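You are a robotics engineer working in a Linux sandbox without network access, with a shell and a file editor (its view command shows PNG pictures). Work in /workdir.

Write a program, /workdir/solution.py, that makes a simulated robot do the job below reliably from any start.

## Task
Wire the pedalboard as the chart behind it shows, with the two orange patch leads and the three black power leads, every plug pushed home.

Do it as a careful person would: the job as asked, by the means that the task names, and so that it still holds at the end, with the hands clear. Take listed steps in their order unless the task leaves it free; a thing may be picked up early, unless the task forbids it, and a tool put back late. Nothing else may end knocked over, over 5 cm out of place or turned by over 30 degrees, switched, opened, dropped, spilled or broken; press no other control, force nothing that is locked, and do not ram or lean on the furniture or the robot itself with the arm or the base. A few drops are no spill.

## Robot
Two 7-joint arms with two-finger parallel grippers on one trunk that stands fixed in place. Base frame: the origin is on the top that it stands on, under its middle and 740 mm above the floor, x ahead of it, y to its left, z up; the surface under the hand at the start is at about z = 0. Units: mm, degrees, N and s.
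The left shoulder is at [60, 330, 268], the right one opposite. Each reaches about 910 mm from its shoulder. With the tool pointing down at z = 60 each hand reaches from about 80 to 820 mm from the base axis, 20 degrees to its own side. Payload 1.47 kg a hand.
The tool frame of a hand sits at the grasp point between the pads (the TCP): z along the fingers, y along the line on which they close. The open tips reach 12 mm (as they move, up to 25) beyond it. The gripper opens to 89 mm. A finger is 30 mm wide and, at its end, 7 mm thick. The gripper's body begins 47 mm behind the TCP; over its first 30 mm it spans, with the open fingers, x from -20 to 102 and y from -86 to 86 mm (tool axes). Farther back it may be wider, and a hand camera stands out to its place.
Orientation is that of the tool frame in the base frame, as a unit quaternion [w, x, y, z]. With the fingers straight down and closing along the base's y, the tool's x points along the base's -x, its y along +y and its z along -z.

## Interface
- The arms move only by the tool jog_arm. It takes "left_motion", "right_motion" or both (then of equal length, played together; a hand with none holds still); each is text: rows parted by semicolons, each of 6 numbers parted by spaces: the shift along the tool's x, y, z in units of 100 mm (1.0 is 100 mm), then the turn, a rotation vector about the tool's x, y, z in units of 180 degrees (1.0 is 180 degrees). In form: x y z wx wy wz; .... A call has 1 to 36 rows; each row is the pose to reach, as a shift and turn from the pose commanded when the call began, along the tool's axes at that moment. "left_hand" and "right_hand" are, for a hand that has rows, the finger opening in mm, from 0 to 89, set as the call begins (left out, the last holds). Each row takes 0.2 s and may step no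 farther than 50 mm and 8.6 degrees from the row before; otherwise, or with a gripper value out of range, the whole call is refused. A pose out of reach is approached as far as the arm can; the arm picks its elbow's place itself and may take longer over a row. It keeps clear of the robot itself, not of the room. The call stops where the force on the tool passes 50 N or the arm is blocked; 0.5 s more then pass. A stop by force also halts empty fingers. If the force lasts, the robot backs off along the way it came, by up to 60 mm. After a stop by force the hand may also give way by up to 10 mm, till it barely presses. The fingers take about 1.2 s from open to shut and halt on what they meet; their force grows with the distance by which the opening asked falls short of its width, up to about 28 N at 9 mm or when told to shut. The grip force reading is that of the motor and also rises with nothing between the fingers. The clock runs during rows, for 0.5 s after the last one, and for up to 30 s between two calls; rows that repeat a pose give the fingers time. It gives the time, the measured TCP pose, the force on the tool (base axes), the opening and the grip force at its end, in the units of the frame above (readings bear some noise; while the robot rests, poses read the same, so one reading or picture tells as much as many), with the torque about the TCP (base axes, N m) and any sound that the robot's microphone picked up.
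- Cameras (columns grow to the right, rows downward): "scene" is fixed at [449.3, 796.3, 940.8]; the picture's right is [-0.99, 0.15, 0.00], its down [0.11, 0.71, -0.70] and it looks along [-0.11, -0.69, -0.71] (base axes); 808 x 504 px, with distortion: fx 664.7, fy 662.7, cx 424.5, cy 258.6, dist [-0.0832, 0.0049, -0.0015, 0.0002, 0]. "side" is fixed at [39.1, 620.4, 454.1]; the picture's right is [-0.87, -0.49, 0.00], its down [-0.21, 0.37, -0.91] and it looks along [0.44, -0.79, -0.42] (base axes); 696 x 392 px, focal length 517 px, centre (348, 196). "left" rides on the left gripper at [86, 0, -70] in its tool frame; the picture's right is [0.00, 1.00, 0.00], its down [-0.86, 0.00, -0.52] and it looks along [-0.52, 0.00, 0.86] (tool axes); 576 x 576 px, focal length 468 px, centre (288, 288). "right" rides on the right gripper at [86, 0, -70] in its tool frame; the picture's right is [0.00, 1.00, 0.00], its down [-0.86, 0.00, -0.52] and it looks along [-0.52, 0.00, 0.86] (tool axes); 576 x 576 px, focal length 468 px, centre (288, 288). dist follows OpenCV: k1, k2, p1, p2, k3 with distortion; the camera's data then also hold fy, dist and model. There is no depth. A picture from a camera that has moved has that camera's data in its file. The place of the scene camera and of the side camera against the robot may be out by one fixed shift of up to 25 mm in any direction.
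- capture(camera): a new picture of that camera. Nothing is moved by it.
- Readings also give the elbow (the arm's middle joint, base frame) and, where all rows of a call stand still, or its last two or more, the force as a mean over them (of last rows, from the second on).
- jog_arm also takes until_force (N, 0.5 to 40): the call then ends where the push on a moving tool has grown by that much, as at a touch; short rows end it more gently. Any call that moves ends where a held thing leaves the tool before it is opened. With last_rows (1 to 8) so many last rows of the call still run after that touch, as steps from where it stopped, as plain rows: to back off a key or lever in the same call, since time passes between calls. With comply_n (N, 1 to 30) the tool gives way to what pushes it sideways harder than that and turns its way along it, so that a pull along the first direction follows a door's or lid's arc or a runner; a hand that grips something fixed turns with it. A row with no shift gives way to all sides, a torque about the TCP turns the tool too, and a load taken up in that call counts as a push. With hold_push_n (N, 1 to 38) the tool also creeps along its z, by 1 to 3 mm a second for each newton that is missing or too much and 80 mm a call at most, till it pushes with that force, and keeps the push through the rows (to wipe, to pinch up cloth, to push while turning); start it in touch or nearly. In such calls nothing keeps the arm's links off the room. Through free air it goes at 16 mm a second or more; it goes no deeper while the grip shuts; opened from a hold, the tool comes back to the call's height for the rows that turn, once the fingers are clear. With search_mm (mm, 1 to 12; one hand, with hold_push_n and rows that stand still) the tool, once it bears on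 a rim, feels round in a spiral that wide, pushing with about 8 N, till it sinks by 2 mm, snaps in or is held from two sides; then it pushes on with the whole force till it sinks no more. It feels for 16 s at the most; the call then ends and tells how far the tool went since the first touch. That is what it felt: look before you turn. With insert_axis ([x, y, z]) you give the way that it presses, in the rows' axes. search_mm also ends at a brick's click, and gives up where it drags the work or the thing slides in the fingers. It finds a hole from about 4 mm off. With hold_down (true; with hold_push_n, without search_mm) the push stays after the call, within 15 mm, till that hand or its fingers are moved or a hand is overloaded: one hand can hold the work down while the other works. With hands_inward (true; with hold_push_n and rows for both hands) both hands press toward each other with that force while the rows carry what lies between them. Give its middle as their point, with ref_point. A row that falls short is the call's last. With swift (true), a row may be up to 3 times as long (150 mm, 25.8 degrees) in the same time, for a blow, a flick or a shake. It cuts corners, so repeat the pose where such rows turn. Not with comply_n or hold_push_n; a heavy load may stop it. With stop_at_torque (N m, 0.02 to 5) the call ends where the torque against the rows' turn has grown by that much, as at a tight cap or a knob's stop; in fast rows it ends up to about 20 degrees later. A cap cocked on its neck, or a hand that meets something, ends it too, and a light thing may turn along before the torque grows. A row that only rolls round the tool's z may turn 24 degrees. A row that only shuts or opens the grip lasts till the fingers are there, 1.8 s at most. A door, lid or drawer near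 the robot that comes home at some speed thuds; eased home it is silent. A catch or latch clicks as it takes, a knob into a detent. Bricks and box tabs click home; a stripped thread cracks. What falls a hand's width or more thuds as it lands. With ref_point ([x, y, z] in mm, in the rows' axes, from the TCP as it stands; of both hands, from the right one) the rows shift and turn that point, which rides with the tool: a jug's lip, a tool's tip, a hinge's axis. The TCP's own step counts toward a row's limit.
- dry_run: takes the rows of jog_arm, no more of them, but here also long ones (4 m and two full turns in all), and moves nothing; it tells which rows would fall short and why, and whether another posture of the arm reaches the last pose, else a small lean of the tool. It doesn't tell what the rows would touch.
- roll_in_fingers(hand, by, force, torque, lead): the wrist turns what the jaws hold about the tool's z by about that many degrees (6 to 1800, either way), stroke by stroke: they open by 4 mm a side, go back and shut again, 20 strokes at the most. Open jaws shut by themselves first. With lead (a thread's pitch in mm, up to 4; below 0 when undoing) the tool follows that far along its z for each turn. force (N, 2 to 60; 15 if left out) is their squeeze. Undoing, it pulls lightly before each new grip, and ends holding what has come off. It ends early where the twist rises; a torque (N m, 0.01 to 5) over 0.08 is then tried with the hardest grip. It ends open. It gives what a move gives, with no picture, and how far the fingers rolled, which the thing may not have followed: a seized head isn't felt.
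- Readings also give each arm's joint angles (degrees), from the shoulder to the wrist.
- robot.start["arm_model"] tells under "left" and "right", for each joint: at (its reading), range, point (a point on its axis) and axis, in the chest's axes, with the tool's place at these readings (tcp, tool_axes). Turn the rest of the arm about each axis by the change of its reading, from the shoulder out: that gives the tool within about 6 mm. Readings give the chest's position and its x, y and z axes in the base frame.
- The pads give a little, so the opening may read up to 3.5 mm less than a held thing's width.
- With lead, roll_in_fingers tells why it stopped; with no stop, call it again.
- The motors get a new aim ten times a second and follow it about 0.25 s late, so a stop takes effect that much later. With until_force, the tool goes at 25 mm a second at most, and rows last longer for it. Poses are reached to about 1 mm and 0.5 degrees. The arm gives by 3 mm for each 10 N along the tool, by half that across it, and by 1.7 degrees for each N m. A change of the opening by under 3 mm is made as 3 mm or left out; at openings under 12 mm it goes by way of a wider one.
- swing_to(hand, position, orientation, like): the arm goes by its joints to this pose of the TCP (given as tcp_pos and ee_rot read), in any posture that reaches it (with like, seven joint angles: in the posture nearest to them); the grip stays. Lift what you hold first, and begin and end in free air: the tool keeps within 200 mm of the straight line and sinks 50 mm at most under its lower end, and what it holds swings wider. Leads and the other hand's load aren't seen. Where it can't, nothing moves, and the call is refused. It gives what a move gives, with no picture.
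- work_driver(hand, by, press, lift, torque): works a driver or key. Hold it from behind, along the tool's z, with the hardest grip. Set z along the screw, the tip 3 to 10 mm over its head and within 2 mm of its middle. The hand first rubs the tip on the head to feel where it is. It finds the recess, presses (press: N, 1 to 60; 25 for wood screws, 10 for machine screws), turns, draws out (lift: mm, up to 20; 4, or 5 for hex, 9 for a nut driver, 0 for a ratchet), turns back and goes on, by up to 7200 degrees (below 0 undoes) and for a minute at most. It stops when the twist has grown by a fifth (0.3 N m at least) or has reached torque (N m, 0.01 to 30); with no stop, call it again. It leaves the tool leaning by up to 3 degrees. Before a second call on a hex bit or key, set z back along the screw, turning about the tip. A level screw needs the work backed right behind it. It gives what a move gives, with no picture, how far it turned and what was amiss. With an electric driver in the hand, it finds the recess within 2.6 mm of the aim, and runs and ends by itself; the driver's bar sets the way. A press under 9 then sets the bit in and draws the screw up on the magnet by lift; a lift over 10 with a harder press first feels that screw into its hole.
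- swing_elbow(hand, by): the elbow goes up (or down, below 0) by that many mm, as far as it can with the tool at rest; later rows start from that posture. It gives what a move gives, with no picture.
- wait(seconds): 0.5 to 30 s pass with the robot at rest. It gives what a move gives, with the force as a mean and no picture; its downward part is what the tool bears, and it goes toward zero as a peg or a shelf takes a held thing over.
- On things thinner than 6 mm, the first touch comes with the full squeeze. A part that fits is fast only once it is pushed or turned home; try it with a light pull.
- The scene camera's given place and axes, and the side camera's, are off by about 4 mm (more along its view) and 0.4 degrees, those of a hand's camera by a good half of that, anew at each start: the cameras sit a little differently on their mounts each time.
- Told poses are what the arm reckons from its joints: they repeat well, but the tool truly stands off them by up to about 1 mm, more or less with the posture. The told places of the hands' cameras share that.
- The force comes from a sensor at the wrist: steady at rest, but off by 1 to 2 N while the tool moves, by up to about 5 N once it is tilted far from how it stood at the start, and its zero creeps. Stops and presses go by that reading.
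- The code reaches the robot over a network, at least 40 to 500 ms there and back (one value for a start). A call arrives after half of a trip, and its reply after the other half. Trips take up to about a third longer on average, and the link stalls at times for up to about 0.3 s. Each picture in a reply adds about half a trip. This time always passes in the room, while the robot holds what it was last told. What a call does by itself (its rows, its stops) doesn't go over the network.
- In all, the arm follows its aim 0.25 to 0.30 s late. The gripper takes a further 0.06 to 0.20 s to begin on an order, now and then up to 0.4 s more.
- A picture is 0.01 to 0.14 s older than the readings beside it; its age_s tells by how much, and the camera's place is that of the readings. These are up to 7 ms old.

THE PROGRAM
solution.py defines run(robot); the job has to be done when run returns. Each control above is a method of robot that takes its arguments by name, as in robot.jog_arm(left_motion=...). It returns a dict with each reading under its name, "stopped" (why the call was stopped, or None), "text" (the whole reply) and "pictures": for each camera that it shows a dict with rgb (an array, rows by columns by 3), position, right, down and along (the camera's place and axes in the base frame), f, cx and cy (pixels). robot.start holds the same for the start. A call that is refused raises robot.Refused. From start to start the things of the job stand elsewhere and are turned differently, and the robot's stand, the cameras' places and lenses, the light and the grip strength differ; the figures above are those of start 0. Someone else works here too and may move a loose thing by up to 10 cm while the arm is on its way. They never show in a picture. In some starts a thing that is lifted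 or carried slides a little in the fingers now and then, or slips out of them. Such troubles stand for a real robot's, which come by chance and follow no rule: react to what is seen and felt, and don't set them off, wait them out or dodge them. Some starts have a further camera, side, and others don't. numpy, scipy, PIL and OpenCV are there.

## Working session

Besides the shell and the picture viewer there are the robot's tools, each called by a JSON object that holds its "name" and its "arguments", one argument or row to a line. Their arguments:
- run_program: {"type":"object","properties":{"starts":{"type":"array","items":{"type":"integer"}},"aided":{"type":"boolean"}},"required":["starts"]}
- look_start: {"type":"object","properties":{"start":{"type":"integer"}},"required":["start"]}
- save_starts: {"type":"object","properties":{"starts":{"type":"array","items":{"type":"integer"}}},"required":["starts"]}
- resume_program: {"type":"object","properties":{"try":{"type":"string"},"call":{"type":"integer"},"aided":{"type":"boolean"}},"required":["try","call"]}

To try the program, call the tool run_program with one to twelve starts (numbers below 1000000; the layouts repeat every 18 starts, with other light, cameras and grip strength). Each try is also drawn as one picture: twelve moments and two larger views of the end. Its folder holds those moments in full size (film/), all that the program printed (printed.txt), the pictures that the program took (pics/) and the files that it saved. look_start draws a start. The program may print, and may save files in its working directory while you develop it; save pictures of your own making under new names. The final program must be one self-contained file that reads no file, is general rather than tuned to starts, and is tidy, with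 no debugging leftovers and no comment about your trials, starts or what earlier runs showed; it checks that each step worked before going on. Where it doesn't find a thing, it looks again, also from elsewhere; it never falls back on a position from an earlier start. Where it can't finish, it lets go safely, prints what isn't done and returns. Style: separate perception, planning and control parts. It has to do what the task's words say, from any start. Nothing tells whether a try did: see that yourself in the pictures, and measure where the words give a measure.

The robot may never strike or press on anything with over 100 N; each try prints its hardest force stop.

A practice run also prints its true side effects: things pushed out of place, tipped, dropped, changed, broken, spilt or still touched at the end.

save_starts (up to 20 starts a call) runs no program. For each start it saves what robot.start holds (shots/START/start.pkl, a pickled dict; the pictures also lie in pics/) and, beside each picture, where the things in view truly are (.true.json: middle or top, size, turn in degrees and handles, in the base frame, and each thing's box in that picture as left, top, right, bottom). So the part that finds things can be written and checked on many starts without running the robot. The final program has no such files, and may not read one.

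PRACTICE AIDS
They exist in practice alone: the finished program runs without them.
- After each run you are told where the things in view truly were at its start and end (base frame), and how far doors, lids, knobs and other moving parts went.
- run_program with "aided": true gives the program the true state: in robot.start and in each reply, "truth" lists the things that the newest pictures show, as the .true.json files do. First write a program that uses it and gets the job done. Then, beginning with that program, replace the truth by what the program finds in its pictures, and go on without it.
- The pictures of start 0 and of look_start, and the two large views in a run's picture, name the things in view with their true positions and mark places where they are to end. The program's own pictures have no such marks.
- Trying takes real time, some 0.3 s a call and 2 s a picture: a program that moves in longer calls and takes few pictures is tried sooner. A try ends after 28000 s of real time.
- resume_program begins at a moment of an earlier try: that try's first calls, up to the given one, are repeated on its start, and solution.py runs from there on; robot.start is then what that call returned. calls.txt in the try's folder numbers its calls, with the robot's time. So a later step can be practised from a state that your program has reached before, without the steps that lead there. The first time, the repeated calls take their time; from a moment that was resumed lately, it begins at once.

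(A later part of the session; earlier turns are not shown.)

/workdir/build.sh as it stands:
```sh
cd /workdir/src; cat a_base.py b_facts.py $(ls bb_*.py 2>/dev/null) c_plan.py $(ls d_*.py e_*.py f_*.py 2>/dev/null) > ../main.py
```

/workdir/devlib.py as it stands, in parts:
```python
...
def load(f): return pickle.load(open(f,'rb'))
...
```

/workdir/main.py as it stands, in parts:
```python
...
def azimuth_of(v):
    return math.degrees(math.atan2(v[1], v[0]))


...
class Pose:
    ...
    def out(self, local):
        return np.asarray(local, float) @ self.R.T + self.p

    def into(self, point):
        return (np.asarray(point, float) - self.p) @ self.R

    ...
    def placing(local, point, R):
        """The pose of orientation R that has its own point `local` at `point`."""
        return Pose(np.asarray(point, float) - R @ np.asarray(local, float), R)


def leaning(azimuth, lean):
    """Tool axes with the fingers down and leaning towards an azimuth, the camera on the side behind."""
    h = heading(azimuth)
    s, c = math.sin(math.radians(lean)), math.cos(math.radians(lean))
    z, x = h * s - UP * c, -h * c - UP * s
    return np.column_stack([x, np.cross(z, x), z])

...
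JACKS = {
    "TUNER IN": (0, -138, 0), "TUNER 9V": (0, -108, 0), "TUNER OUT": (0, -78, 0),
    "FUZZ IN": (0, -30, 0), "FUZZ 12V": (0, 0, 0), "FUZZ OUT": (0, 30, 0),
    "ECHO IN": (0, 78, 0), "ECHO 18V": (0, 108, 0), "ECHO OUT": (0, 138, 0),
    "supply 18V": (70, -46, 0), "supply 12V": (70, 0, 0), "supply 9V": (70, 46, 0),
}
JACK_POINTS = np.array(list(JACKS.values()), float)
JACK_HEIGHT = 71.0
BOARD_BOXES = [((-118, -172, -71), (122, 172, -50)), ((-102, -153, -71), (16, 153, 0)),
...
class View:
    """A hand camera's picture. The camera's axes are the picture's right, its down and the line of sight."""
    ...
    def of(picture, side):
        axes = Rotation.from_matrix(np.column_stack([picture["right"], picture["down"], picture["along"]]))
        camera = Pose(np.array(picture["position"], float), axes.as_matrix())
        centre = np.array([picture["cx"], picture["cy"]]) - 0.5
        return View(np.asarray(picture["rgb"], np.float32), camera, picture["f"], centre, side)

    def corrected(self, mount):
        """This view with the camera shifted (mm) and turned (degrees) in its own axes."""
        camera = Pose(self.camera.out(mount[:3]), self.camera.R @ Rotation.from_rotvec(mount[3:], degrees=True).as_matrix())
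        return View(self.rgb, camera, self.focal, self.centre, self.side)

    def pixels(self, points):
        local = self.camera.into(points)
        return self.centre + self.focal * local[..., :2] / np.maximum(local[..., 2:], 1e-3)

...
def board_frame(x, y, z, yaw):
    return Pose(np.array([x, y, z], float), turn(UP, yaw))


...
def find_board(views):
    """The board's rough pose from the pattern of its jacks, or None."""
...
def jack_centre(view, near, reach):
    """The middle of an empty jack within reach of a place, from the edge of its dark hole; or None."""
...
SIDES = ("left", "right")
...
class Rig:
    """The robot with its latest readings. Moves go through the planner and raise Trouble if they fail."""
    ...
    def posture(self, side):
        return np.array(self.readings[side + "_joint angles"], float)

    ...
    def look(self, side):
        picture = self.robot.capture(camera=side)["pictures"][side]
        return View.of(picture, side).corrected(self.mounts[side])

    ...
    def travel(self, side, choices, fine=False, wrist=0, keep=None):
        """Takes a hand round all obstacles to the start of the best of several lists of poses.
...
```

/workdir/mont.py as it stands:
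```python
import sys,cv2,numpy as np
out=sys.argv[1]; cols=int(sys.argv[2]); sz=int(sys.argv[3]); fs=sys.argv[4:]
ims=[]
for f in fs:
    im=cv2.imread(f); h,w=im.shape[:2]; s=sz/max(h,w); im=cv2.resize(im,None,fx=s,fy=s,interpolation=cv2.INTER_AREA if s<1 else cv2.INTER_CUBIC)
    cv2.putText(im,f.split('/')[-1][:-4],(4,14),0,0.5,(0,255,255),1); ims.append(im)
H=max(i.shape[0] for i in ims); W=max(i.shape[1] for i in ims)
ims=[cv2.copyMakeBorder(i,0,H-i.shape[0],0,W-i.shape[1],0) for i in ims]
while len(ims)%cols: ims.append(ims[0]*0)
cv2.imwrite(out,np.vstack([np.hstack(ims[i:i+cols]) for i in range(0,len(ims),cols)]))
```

```bash
cd /workdir && sh build.sh && cat > tmp/m3.py <<'E'
import sys,time,pickle; sys.path.insert(0,'/workdir')
from main import *
np.set_printoptions(precision=2,suppress=True,linewidth=200)
ims=[]
for i in (0,2):
    s=pickle.load(open(f'shots/{i}/start.pkl','rb')); t=time.time()
    V=[View.of(s['pictures'][h],h) for h in SIDES]
    b=find_board(V); print(b.p,azimuth_of(b.R[:,0]))
    for v in V:
        im=cv2.resize(v.rgb.astype(np.uint8)[:,:,::-1],None,fx=1.5,fy=1.5)
        print(v.side,v.camera.p)
        for name,l in JACKS.items():
            c=jack_centre(v,b.out(l),7)
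            print('  ',name,None if c is None else b.into(c)-l)
            u=v.pixels(b.out(l)); cv2.circle(im,tuple(int(a) for a in (u+.5)*1.5),10,(0,255,0),1)
        ims.append(im)
cv2.imwrite('tmp/a.png',np.vstack([np.hstack(ims[:2]),np.hstack(ims[2:])]))
E
python3 tmp/m3.py
```

```text
[ 396.8 -128.4   71. ] 0.0
left [291.8 104.9 389.7]
   TUNER IN None
   TUNER 9V None
   TUNER OUT None
   FUZZ IN None
   FUZZ 12V None
   FUZZ OUT None
   ECHO IN [-0.09 -0.28  0.  ]
   ECHO 18V [-0.25 -0.58  0.  ]
   ECHO OUT [-0.34 -0.83  0.  ]
   supply 18V None
   supply 12V None
   supply 9V [ 4.01 -6.69  0.  ]
right [ 316.9 -231.1  359.4]
   TUNER IN [-1.87 -0.01  0.  ]
   TUNER 9V [-1.86 -0.28  0.  ]
   TUNER OUT [-1.85 -0.46  0.  ]
   FUZZ IN [-1.81 -0.82  0.  ]
   FUZZ 12V [-1.78 -1.03  0.  ]
   FUZZ OUT [-1.75 -1.19  0.  ]
   ECHO IN None
   ECHO 18V None
   ECHO OUT None
   supply 18V [1.84 2.18 0.  ]
   supply 12V [1.87 2.49 0.  ]
   supply 9V [1.98 2.75 0.  ]
[394.4 -86.   71. ] 0.0
left [357.7 129.1 341.8]
   TUNER IN None
   TUNER 9V None
   TUNER OUT None
   FUZZ IN None
   FUZZ 12V None
   FUZZ OUT None
   ECHO IN None
   ECHO 18V None
   ECHO OUT None
   supply 18V None
   supply 12V None
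   supply 9V None
right [ 251.8 -201.8  417.8]
   TUNER IN [0.06 3.   0.  ]
   TUNER 9V [0.05 2.13 0.  ]
   TUNER OUT [0.04 1.38 0.  ]
   FUZZ IN [0.06 0.09 0.  ]
   FUZZ 12V [ 0.03 -0.69  0.  ]
   FUZZ OUT [ 0.03 -1.54  0.  ]
   ECHO IN [ 0.   -2.87  0.  ]
   ECHO 18V None
   ECHO OUT None
   supply 18V [3.08 3.48 0.  ]
   supply 12V [3.11 2.56 0.  ]
   supply 9V [3.1  1.55 0.  ]
```

View /workdir/tmp/a.png

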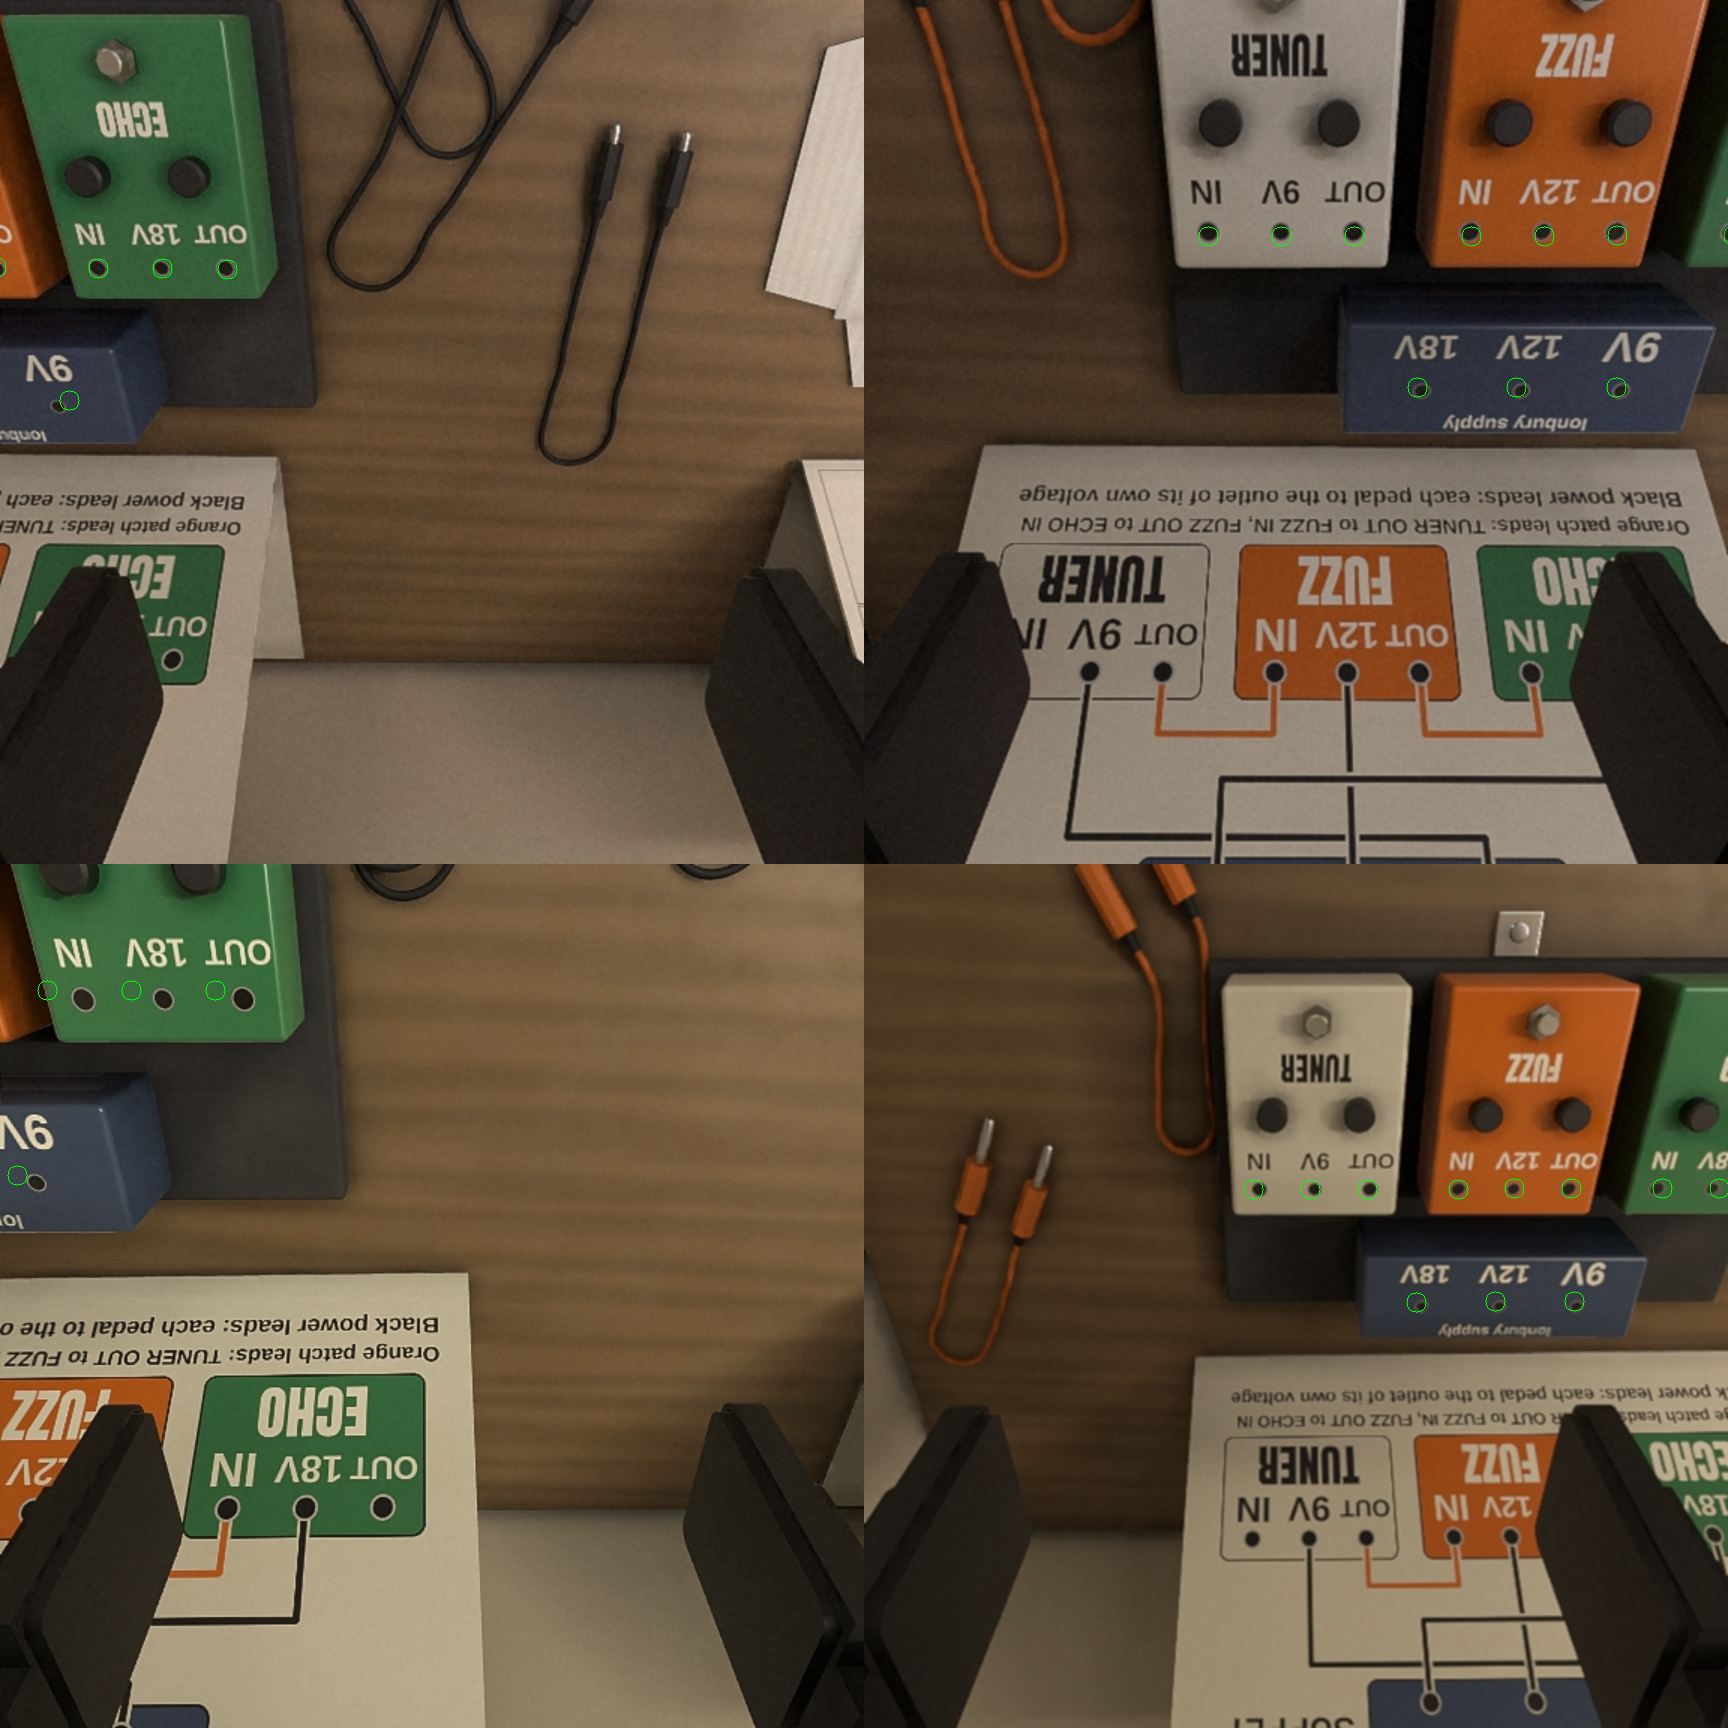

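```bash
cd /workdir && python3 - <<'E'
import json,glob
for i in range(18):
    seen={}
    for f in sorted(glob.glob(f'shots/{i}/pics/*.true.json')):
        d=json.load(open(f))
        if i==0 and 'scene' in f: print(json.dumps(d)[:2500])
        L=d if isinstance(d,list) else d.get('things',d)
        for t in L:
            seen[t['name']]=t
    print(i,[(k,{a:b for a,b in v.items() if a not in('name','box')}) for k,v in seen.items() if 'plug' not in k and 'lead' not in k and ('pedal' in k or 'supply' in k)])
E
```

```text
{"time_s": 0.0, "things": [{"name": "orange patch lead", "centre": [279.0, -302.0, 12.0], "corners": [[218.0, -307.0, 7.0], [322.0, -332.0, 16.0], [328.0, -304.0, 28.0], [220.0, -271.0, 7.0]], "top_z": 28.0, "box": [432, 200, 458, 214]}, {"name": "orange patch plug", "centre": [184.0, -269.0, 7.0], "size": [14.0, 14.0, 76.0], "yaw": -93.0, "tilt": 90, "foot_top_z": [-3.0, 16.0], "box": [458, 207, 493, 214]}, {"name": "orange patch plug", "centre": [182.0, -305.0, 7.0], "size": [14.0, 14.0, 76.0], "yaw": -93.0, "tilt": 90, "foot_top_z": [-3.0, 16.0], "box": [456, 196, 490, 203]}, {"name": "orange patch lead", "centre": [379.0, -369.0, 3.0], "corners": [[315.0, -356.0, 7.0], [317.0, -391.0, 7.0], [433.0, -379.0, 2.0], [432.0, -354.0, 2.0]], "top_z": 7.0, "box": [354, 185, 385, 200]}, {"name": "orange patch plug", "centre": [279.0, -358.0, 7.0], "size": [14.0, 14.0, 76.0], "yaw": -86.0, "tilt": 90, "foot_top_z": [-3.0, 16.0], "box": [433, 185, 442, 189]}, {"name": "orange patch plug", "centre": [281.0, -394.0, 7.0], "size": [14.0, 14.0, 76.0], "yaw": -86.0, "tilt": 90, "foot_top_z": [-3.0, 16.0]}, {"name": "black power lead", "centre": [287.0, 89.0, 3.0], "corners": [[205.0, 69.0, 6.0], [221.0, 34.0, 6.0], [357.0, 106.0, 2.0], [342.0, 134.0, 2.0]],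 "top_z": 6.0, "box": [420, 319, 501, 375]}, {"name": "black power plug", "centre": [186.0, 58.0, 6.0], "size": [12.0, 12.0, 48.0], "yaw": -62.0, "tilt": 90, "foot_top_z": [-2.0, 13.0], "box": [500, 321, 521, 335]}, {"name": "black power plug", "centre": [201.0, 25.0, 6.0], "size": [12.0, 12.0, 48.0], "yaw": -67.0, "tilt": 90, "foot_top_z": [-2.0, 13.0], "box": [487, 308, 509, 321]}, {"name": "black power lead", "centre": [362.0, 99.0, 4.0], "corners": [[272.0, 115.0, 7.0], [417.0, 50.0, 2.0], [430.0, 76.0, 2.0], [305.0, 164.0, 6.0]], "top_z": 7.0, "box": [377, 338, 469, 384]}, {"name": "black power plug", "centre": [287.0, 175.0, 6.0], "size": [12.0, 12.0, 48.0], "yaw": -122.0, "tilt": 90, "foot_top_z": [-2.0, 13.0], "box": [455, 381, 482, 394]}, {"name": "black power plug", "centre": [252.0, 121.0, 6.0], "size": [12.0, 12.0, 48.0], "yaw": -106.0, "tilt": 88, "foot_top_z": [-2.0, 14.0], "box": [469, 355, 496, 364]}, {"name": "black power lead", "centre": [472.0, 202.0, 3.0], "corners": [[387.0, 193.0, 6.0], [541.0, 179.0, 2.0], [543.0, 211.0, 2.0], [391.0, 229.0, 6.0]], "top_z": 6.0, "box": [312, 403, 411, 432]}, {"name": "black power plug", "centre": [369.0, 231.0, 6.0], "size": [12.0, 12.0, 48.0], "yaw": -96.0, "
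0 []
1 []
2 []
3 []
4 []
5 []
6 []
7 []
8 []
9 []
10 []
11 []
12 []
13 []
14 []
15 []
16 []
17 []
```

```bash
cd /workdir && cat > tmp/m4.py <<'E'
import sys,time,pickle; sys.path.insert(0,'/workdir')
from main import *
np.set_printoptions(precision=2,suppress=True,linewidth=200)
for i in range(18):
    s=pickle.load(open(f'shots/{i}/start.pkl','rb')); t=time.time()
    V=[View.of(s['pictures'][h],h) for h in SIDES]
    b=find_board(V)
    if b is None: continue
    for v in V:
        C=[(l,jack_centre(v,b.out(l),7)) for l in JACK_POINTS]
        P=[(l,v.pixels(c)) for l,c in C if c is not None and l[0]==0]
        S=[(l,v.pixels(c)) for l,c in C if c is not None and l[0]!=0]
        if len(P)<4: continue
        L,U=map(np.array,zip(*P))
        r=least_squares(lambda x:(v.pixels(board_frame(*x).out(L))-U).ravel(),[*b.p,0])
        txt=f'{i} {v.side} {r.x} res {np.abs(r.fun).max():.2f} n {len(P)}'
        if len(S)==3:
            L,U=map(np.array,zip(*S)); bb=board_frame(*r.x)
            r2=least_squares(lambda x:(v.pixels(bb.out(L+x))-U).ravel(),[0,0,0])
            txt+=f' supply {r2.x} res {np.abs(r2.fun).max():.2f}'
        print(txt)
E
python3 tmp/m4.py
```

```text
0 right [ 395.57 -128.69   68.96   -0.04] res 0.05 n 6 supply [2.21 2.18 3.78] res 0.06
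1 left [393.64 -77.83  65.11   0.07] res 0.05 n 4
1 right [397.31 -82.29  69.06  -0.  ] res 0.06 n 8 supply [3.45 1.78 2.77] res 0.02
2 right [398.38 -83.55  61.39   0.01] res 0.06 n 7 supply [3.75 2.6  2.16] res 0.04
3 right [399.78 -82.26  63.01  -0.06] res 0.04 n 7 supply [3.75 2.64 2.26] res 0.04
4 left [396.66 -78.98  64.78  -0.04] res 0.04 n 4
4 right [399.99 -81.9   67.83   0.16] res 0.04 n 9 supply [3.43 1.95 2.17] res 0.07
7 right [402.1  -80.5   65.74   0.  ] res 0.05 n 8 supply [3.42 1.99 3.31] res 0.07
8 right [399.14 -80.8   60.73   0.02] res 0.05 n 6 supply [2.55 3.38 1.91] res 0.10
10 right [396.39 -83.08  68.74   0.23] res 0.16 n 9 supply [3.19 1.46 2.45] res 0.09
12 left [398.51 -80.15  64.39  -0.17] res 0.07 n 5 supply [ 2.88 -3.97  2.26] res 0.02
12 right [397.9  -77.65  63.55  -0.12] res 0.06 n 8 supply [3.76 2.59 1.62] res 0.03
13 left [396.6  -77.9   59.14  -0.05] res 0.19 n 5
13 right [397.48 -80.05  67.5    0.23] res 0.05 n 6 supply [1.77 2.3  4.12] res 0.03
14 left [400.49 -79.    66.61   0.27] res 0.01 n 4
14 right [396.34 -80.77  61.46   0.07] res 0.10 n 9 supply [3.14 1.37 2.05] res 0.07
15 left [397.38 -78.25  64.88   0.03] res 0.07 n 5
15 right [398.63 -78.81  61.87   0.17] res 0.08 n 8 supply [2.91 1.43 3.25] res 0.10
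17 left [ 343.84 -131.03   66.95   -0.08] res 0.09 n 6 supply [ 2.91 -3.96  2.07] res 0.07
17 right [ 345.17 -129.88   66.06    0.23] res 0.06 n 6 supply [1.31 2.49 3.92] res 0.06
```

```bash
cd /workdir && cat >> src/a_base.py <<'E'


CAMERA_IN_TOOL = np.array([86.0, 0.0, -70.0])


def viewpoint(target, azimuth, lean, distance, off_axis=20.0):
    """A tool pose whose camera has the target in view, so many degrees off the line of the fingers."""
    R = leaning(azimuth, lean)
    sight = R @ (-math.sin(math.radians(off_axis)), 0, math.cos(math.radians(off_axis)))
    return Pose.placing(CAMERA_IN_TOOL, np.asarray(target, float) - distance * sight, R)

E
sed -i 's/^JACK_HEIGHT = 71.0/JACK_HEIGHT = 66.0/' src/b_facts.py
sh build.sh
cat > solution.py <<'E'
import sys,pickle,time; sys.path.insert(0,'/workdir')
from main import *
np.set_printoptions(precision=1,suppress=True,linewidth=200)
def run(robot):
    rig=Rig(robot)
    V=[View.of(robot.start['pictures'][h],h) for h in SIDES]
    b=find_board(V); rig.room.board=b
    print(b.p, rig.room.wall_y)
    mid=b.out((25,0,0))
    for side,park in (('right',None),('left',None)):
        s=1 if side=='right' else -1
        if side=='right':
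            rig.travel('left',[[Pose(np.array([300,280,330.]),leaning(az,0))] for az in (-90,-60,-120)],wrist=1)
        else:
            rig.travel('right',[[Pose(np.array([280,-330,330.]),leaning(az,0))] for az in (90,60,120)],wrist=1)
        for az,lean,d,dy in ((90,0,330,-20),(120,20,260,-20),(60,-10,260,0),(100,-20,300,0),(90,25,200,-40),(150,0,300,0)):
            t=time.process_time()
            try: rig.travel(side,[[viewpoint(mid+(0,s*dy,0),s*az,lean,d)]],wrist=1)
            except Trouble as e: print(side,az,e); continue
            V.append(rig.look(side)); print(side,az,lean,rig.readings['clock'],rig.posture(side),round(time.process_time()-t,1))
    pickle.dump([(v.rgb.astype(np.uint8),v.camera.p,v.camera.R,v.focal,v.centre,v.side) for v in V],open('views.pkl','wb'))
E
```

```text
(no output)
```

{"name": "run_program", "arguments": {
  "starts": [0,2],
  "aided": true
}}

```text
start 0: the program ran to its end; ended at 58 s after 31 calls; force stops 0; side effects: none; picture: runs/005_start0/film.png
truly, at the start (base frame, mm): orange patch lead middle [279.0, -302.0, 12.0]; orange patch plug middle [184.0, -269.0, 7.0], turned -93.0 degrees; orange patch plug middle [182.0, -305.0, 7.0], turned -93.0 degrees; orange patch lead middle [379.0, -369.0, 3.0]; orange patch plug middle [279.0, -358.0, 7.0], turned -86.0 degrees; orange patch plug middle [281.0, -394.0, 7.0], turned -86.0 degrees; black power lead middle [287.0, 89.0, 3.0]; black power plug middle [186.0, 58.0, 6.0], turned -62.0 degrees; black power plug middle [201.0, 25.0, 6.0], turned -67.0 degrees; black power lead middle [362.0, 99.0, 4.0]; black power plug middle [287.0, 175.0, 6.0], turned -122.0 degrees; black power plug middle [252.0, 121.0, 6.0], turned -106.0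 degrees; black power lead middle [472.0, 202.0, 3.0]; black power plug middle [369.0, 231.0, 6.0], turned -96.0 degrees; black power plug middle [366.0, 195.0, 6.0], turned -96.0 degrees; wiring chart middle [638.0, -206.0, 133.0], turned -90.0 degrees
truly, at the end (base frame, mm): orange patch lead middle [279.0, -302.0, 12.0]; orange patch plug middle [184.0, -269.0, 7.0], turned -93.0 degrees; orange patch plug middle [182.0, -305.0, 7.0], turned -93.0 degrees; orange patch lead middle [379.0, -369.0, 3.0]; orange patch plug middle [279.0, -358.0, 7.0], turned -86.0 degrees; orange patch plug middle [281.0, -394.0, 7.0], turned -86.0 degrees; black power lead middle [287.0, 89.0, 3.0]; black power plug middle [186.0, 58.0, 6.0], turned -62.0 degrees; black power plug middle [201.0, 25.0, 6.0], turned -67.0 degrees; black power lead middle [362.0, 99.0, 4.0]; black power plug middle [287.0, 175.0, 6.0], turned -122.0 degrees; black power plug middle [252.0, 121.0, 6.0], turned -106.0 degrees; black power lead middle [472.0, 202.0, 3.0]; black power plug middle [369.0, 231.0, 6.0], turned -96.0 degrees; black power plug middle [366.0, 195.0, 6.0], turned -96.0 degrees; wiring chart middle [638.0, -206.0, 133.0], turned -90.0 degrees
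truly, parts that move: white shipping box lid flap turns from 90 (shut) to 0 (open) degrees: 0 at the start, 0 to 0 on the way, 0 at the end
[ 396.  -129.2   66. ] -536.8970600999511
right 90 0 15.8 [ 24.3 -16.7  -1.  121.2  -0.3  75.5 113.3] 0.1
right 120 20 18.7 [  9.8  -5.5  -1.6 123.4  19.5  70.8  60.2] 0.0
right 60 -10 22.6 [ 19.7   0.7  13.6 113.1  -4.8  75.4 154.9] 0.1
right 100 -20 25.0 [ 25.6   0.7  19.6 108.8 -16.8  82.8 129. ] 0.1
right 90 25 28.0 [  8.5 -15.3  -1.  144.   31.7  52.3  77.7] 0.1
right 150 0 30.5 [ 10.2 -11.3  15.7 120.3   3.   70.5  54.6] 0.1
left 90 0 39.9 [ 38.2  14.2  12.6  86.6  -3.2  79.6 140.9] 0.1
left 120 20 43.6 [ 24.2  13.5  14.3 102.9  18.7  62.4  89.4] 0.1
left 60 -10 48.3 [ 71.   44.7 -35.6  55.4  21.2  95.8 162.5] 0.1
left 100 the left hand has no free way to [ 411. -185.  271.]
left 90 25 53.0 [ 35.1   4.7   6.9 125.6  31.1  36.6 109. ] 0.1
left 150 0 57.1 [38.8 22.7 14.9 79.8 -6.  78.2 83.8] 0.1

start 2: the program ran to its end; ended at 44 s after 32 calls; force stops 0; side effects: none; picture: runs/005_start2/film.png
truly, at the start (base frame, mm): orange patch lead middle [339.0, -262.0, 4.0]; orange patch plug middle [237.0, -267.0, 7.0], turned -64.0 degrees; orange patch plug middle [253.0, -299.0, 7.0], turned -64.0 degrees; orange patch lead middle [508.0, -425.0, 3.0]; orange patch plug middle [427.0, -365.0, 7.0], turned -116.0 degrees; orange patch plug middle [411.0, -397.0, 7.0], turned -116.0 degrees; black power lead middle [289.0, 114.0, 3.0]; black power plug middle [183.0, 125.0, 6.0], turned -86.0 degrees; black power plug middle [185.0, 89.0, 6.0], turned -86.0 degrees; black power lead middle [285.0, 139.0, 5.0]; black power plug middle [204.0, 206.0, 6.0], turned -123.0 degrees; black power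 plug middle [184.0, 175.0, 6.0], turned -123.0 degrees; black power lead middle [282.0, 256.0, 3.0]; black power plug middle [180.0, 289.0, 6.0], turned -98.0 degrees; black power plug middle [175.0, 253.0, 6.0], turned -98.0 degrees; wiring chart middle [648.0, -60.0, 133.0], turned -89.0 degrees
truly, at the end (base frame, mm): orange patch lead middle [339.0, -262.0, 4.0]; orange patch plug middle [237.0, -267.0, 7.0], turned -64.0 degrees; orange patch plug middle [253.0, -299.0, 7.0], turned -64.0 degrees; orange patch lead middle [508.0, -425.0, 3.0]; orange patch plug middle [427.0, -365.0, 7.0], turned -116.0 degrees; orange patch plug middle [411.0, -397.0, 7.0], turned -116.0 degrees; black power lead middle [289.0, 114.0, 3.0]; black power plug middle [183.0, 125.0, 6.0], turned -86.0 degrees; black power plug middle [185.0, 89.0, 6.0], turned -86.0 degrees; black power lead middle [285.0, 139.0, 5.0]; black power plug middle [204.0, 206.0, 6.0], turned -123.0 degrees; black power plug middle [184.0, 175.0, 6.0], turned -123.0 degrees; black power lead middle [282.0, 256.0, 3.0]; black power plug middle [180.0, 289.0, 6.0], turned -98.0 degrees; black power plug middle [175.0, 253.0, 6.0], turned -98.0 degrees; wiring chart middle [648.0, -60.0, 133.0], turned -89.0 degrees
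truly, parts that move: white shipping box lid flap turns from 90 (shut) to 0 (open) degrees: 0 at the start, 0 to 0 on the way, 0 at the end
[396.8 -84.   66. ] -484.8799911179676
right 90 0 14.9 [ 11.8 -13.4  15.2 117.7   3.6  75.3 115.6] 0.1
right 120 20 16.9 [ -2.6  -3.8  16.2 121.5  21.7  69.6  64.3] 0.1
right 60 -10 19.8 [ 22.7   5.9  15.5 107.   -5.3  76.8 160. ] 0.1
right 100 -20 21.3 [ 28.6   7.5  21.5 101.  -18.1  85.4 133.6] 0.0
right 90 25 23.4 [ -0.5 -13.9  14.6 142.4  36.9  50.9  80.1] 0.0
right 150 0 25.1 [  6.8  -6.8  24.2 115.5   3.1  70.8  59.8] 0.0
left 90 0 31.5 [ 25.4   7.9  22.1  95.1  -3.4  77.8 137.9] 0.1
left 120 20 33.6 [ 13.8   9.   20.4 108.8  19.2  62.7  84.8] 0.0
left 60 -10 36.9 [ 77.3  36.  -41.4  72.1  19.4  89.2 158.1] 0.1
left 100 -20 38.5 [ 70.   41.5 -21.5  52.4  -1.  101.7 131.6] 0.0
left 90 25 42.0 [ 56.4   0.  -19.  130.7  32.8  38.4 103.4] 0.1
left 150 0 43.8 [45.6 14.8  1.8 90.1 -0.3 74.9 77.4] 0.1
```

```bash
cd /workdir && cat > tmp/m5.py <<'E'
import sys,time,pickle; sys.path.insert(0,'/workdir')
from main import *
np.set_printoptions(precision=2,suppress=True,linewidth=200)
def loadviews(f): return [View(r.astype(np.float32),Pose(p,R),fo,c,s) for r,p,R,fo,c,s in pickle.load(open(f,'rb'))]
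if __name__=='__main__':
  for run in ('005_start0','005_start2'):
    V=loadviews(f'runs/{run}/views.pkl')
    b=find_board(V[:2]); G=JACK_POINTS.copy(); G[9:]=[(68,-45,9),(68,0,9),(68,45,9)]
    mounts={s:np.zeros(6) for s in SIDES}
    x=np.r_[b.p,0,np.zeros(12),68,45,9,30,108,0]
    def geom(x):
        sx,sp,sz,p,P,sy=x[16:22]
        return np.array([(0,i*P+j*p,0) for i in(-1,0,1) for j in(-1,0,1)]+[(sx,sy+j*sp,sz) for j in(-1,0,1)])
    for reach in (7,2):
        S=[]; b=board_frame(*x[:4]); mounts={'left':x[4:10],'right':x[10:16]}; G=geom(x)
        for v in V:
            f=v.corrected(mounts[v.side]); C=[(k,jack_centre(f,b.out(l),reach)) for k,l in enumerate(G)]
            C=[(k,f.pixels(c)) for k,c in C if c is not None]
            if len(C)>=4: S.append((v,*map(np.array,zip(*C))))
        def res(x):
            b=board_frame(*x[:4]); mounts={'left':x[4:10],'right':x[10:16]}; G=geom(x)
            r=[x[4:16]/np.tile([2.5,2.5,2.5,.3,.3,.3],2),(x[22:].reshape(-1,6)/[.4,.4,.4,.08,.08,.08]).ravel()]
            for (v,k,u),e in zip(S,x[22:].reshape(-1,6)):
                r.append((v.corrected(mounts[v.side]+e).pixels(b.out(G[k]))-u).ravel()/.15)
            return np.concatenate(r)
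        r=least_squares(res,np.r_[x[:22],np.zeros(6*len(S))],loss='soft_l1'); x=r.x
    print(run,'board',x[:4],'L',x[4:10],'R',x[10:16],'geom',x[16:22]); print([len(s[1]) for s in S]); print(x[22:].reshape(-1,6)); print(np.std(r.fun[12+6*len(S):])*.15)
    print('sd',np.sqrt(np.diag(np.linalg.inv(r.jac.T@r.jac)))[:22])
E
python3 tmp/m5.py; python3 mont.py tmp/a.png 4 420 runs/005_start2/pics/*_right.png runs/005_start2/pics/*_left.png
```

```text
005_start0 board [ 399.42 -129.94   64.85    0.15] L [ 0.12 -0.67  4.66  0.05 -0.24  0.01] R [-0.93  0.23  5.89 -0.08  0.13 -0.12] geom [ 68.82  44.88  10.    29.93 107.74  -0.  ]
[4, 9, 11, 9, 10, 10, 10, 12, 11, 11, 10, 11, 12]
[[ 0.25  0.19  0.25 -0.06  0.08  0.04]
 [-0.19  0.23  0.23 -0.08 -0.05 -0.04]
 [-0.02 -0.07  0.07  0.03 -0.02  0.  ]
 [ 0.09  0.08 -0.08  0.01  0.07  0.03]
 [-0.33 -0.08 -0.23  0.01 -0.05 -0.02]
 [-0.14  0.    0.06  0.01 -0.04 -0.01]
 [ 0.22 -0.24 -0.35 -0.    0.07  0.01]
 [ 0.38  0.09  0.37 -0.01  0.04  0.03]
 [ 0.11 -0.32 -0.08  0.05  0.02 -0.  ]
 [-0.23  0.25  0.14 -0.03 -0.06 -0.03]
 [ 0.36 -0.33 -0.26  0.05  0.06  0.02]
 [-0.07  0.2   0.09 -0.03 -0.03  0.04]
 [-0.53 -0.08 -0.08  0.02 -0.08 -0.08]]
0.05052535780756192
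sd [0.27 0.27 0.61 0.1  0.44 0.5  0.86 0.05 0.09 0.09 0.41 0.47 0.87 0.05 0.08 0.09 0.17 0.11 0.08 0.08 0.27 0.03]
005_start2 board [397.7  -80.57  64.11   0.15] L [ 0.45  2.47 -4.75  0.13 -0.05  0.07] R [ 2.12  1.76 -2.66 -0.02  0.09 -0.1 ] geom [ 69.06  45.05   9.97  30.03 108.11  -0.01]
[4, 10, 10, 10, 10, 11, 9, 12, 11, 11, 10, 11, 11, 12]
[[-0.89 -0.21 -0.    0.06 -0.07 -0.01]
 [ 0.1  -0.4  -0.13  0.05  0.03  0.01]
 [ 0.    0.08  0.09 -0.02 -0.01 -0.01]
 [-0.28 -0.02  0.08  0.03 -0.02 -0.02]
 [ 0.91  0.24  0.05 -0.03  0.07  0.02]
 [ 0.06  0.42 -0.43 -0.13  0.01 -0.03]
 [ 0.11 -0.64  0.19  0.03 -0.    0.03]
 [-0.81  0.12 -0.03  0.01 -0.08  0.  ]
 [-0.19  0.09  0.1   0.03 -0.03  0.03]
 [ 0.09 -0.02  0.07 -0.03  0.   -0.  ]
 [-0.03  0.46  0.03 -0.04  0.   -0.01]
 [ 0.16  0.17 -0.34 -0.01  0.02  0.01]
 [ 0.06 -0.1   0.45 -0.01  0.01 -0.01]
 [ 0.42 -0.23 -0.44  0.02  0.04 -0.  ]]
0.03823409985977878
sd [0.29 0.3  0.62 0.1  0.42 0.52 0.91 0.05 0.08 0.09 0.49 0.48 0.96 0.05 0.08 0.09 0.18 0.12 0.08 0.08 0.28 0.03]
```

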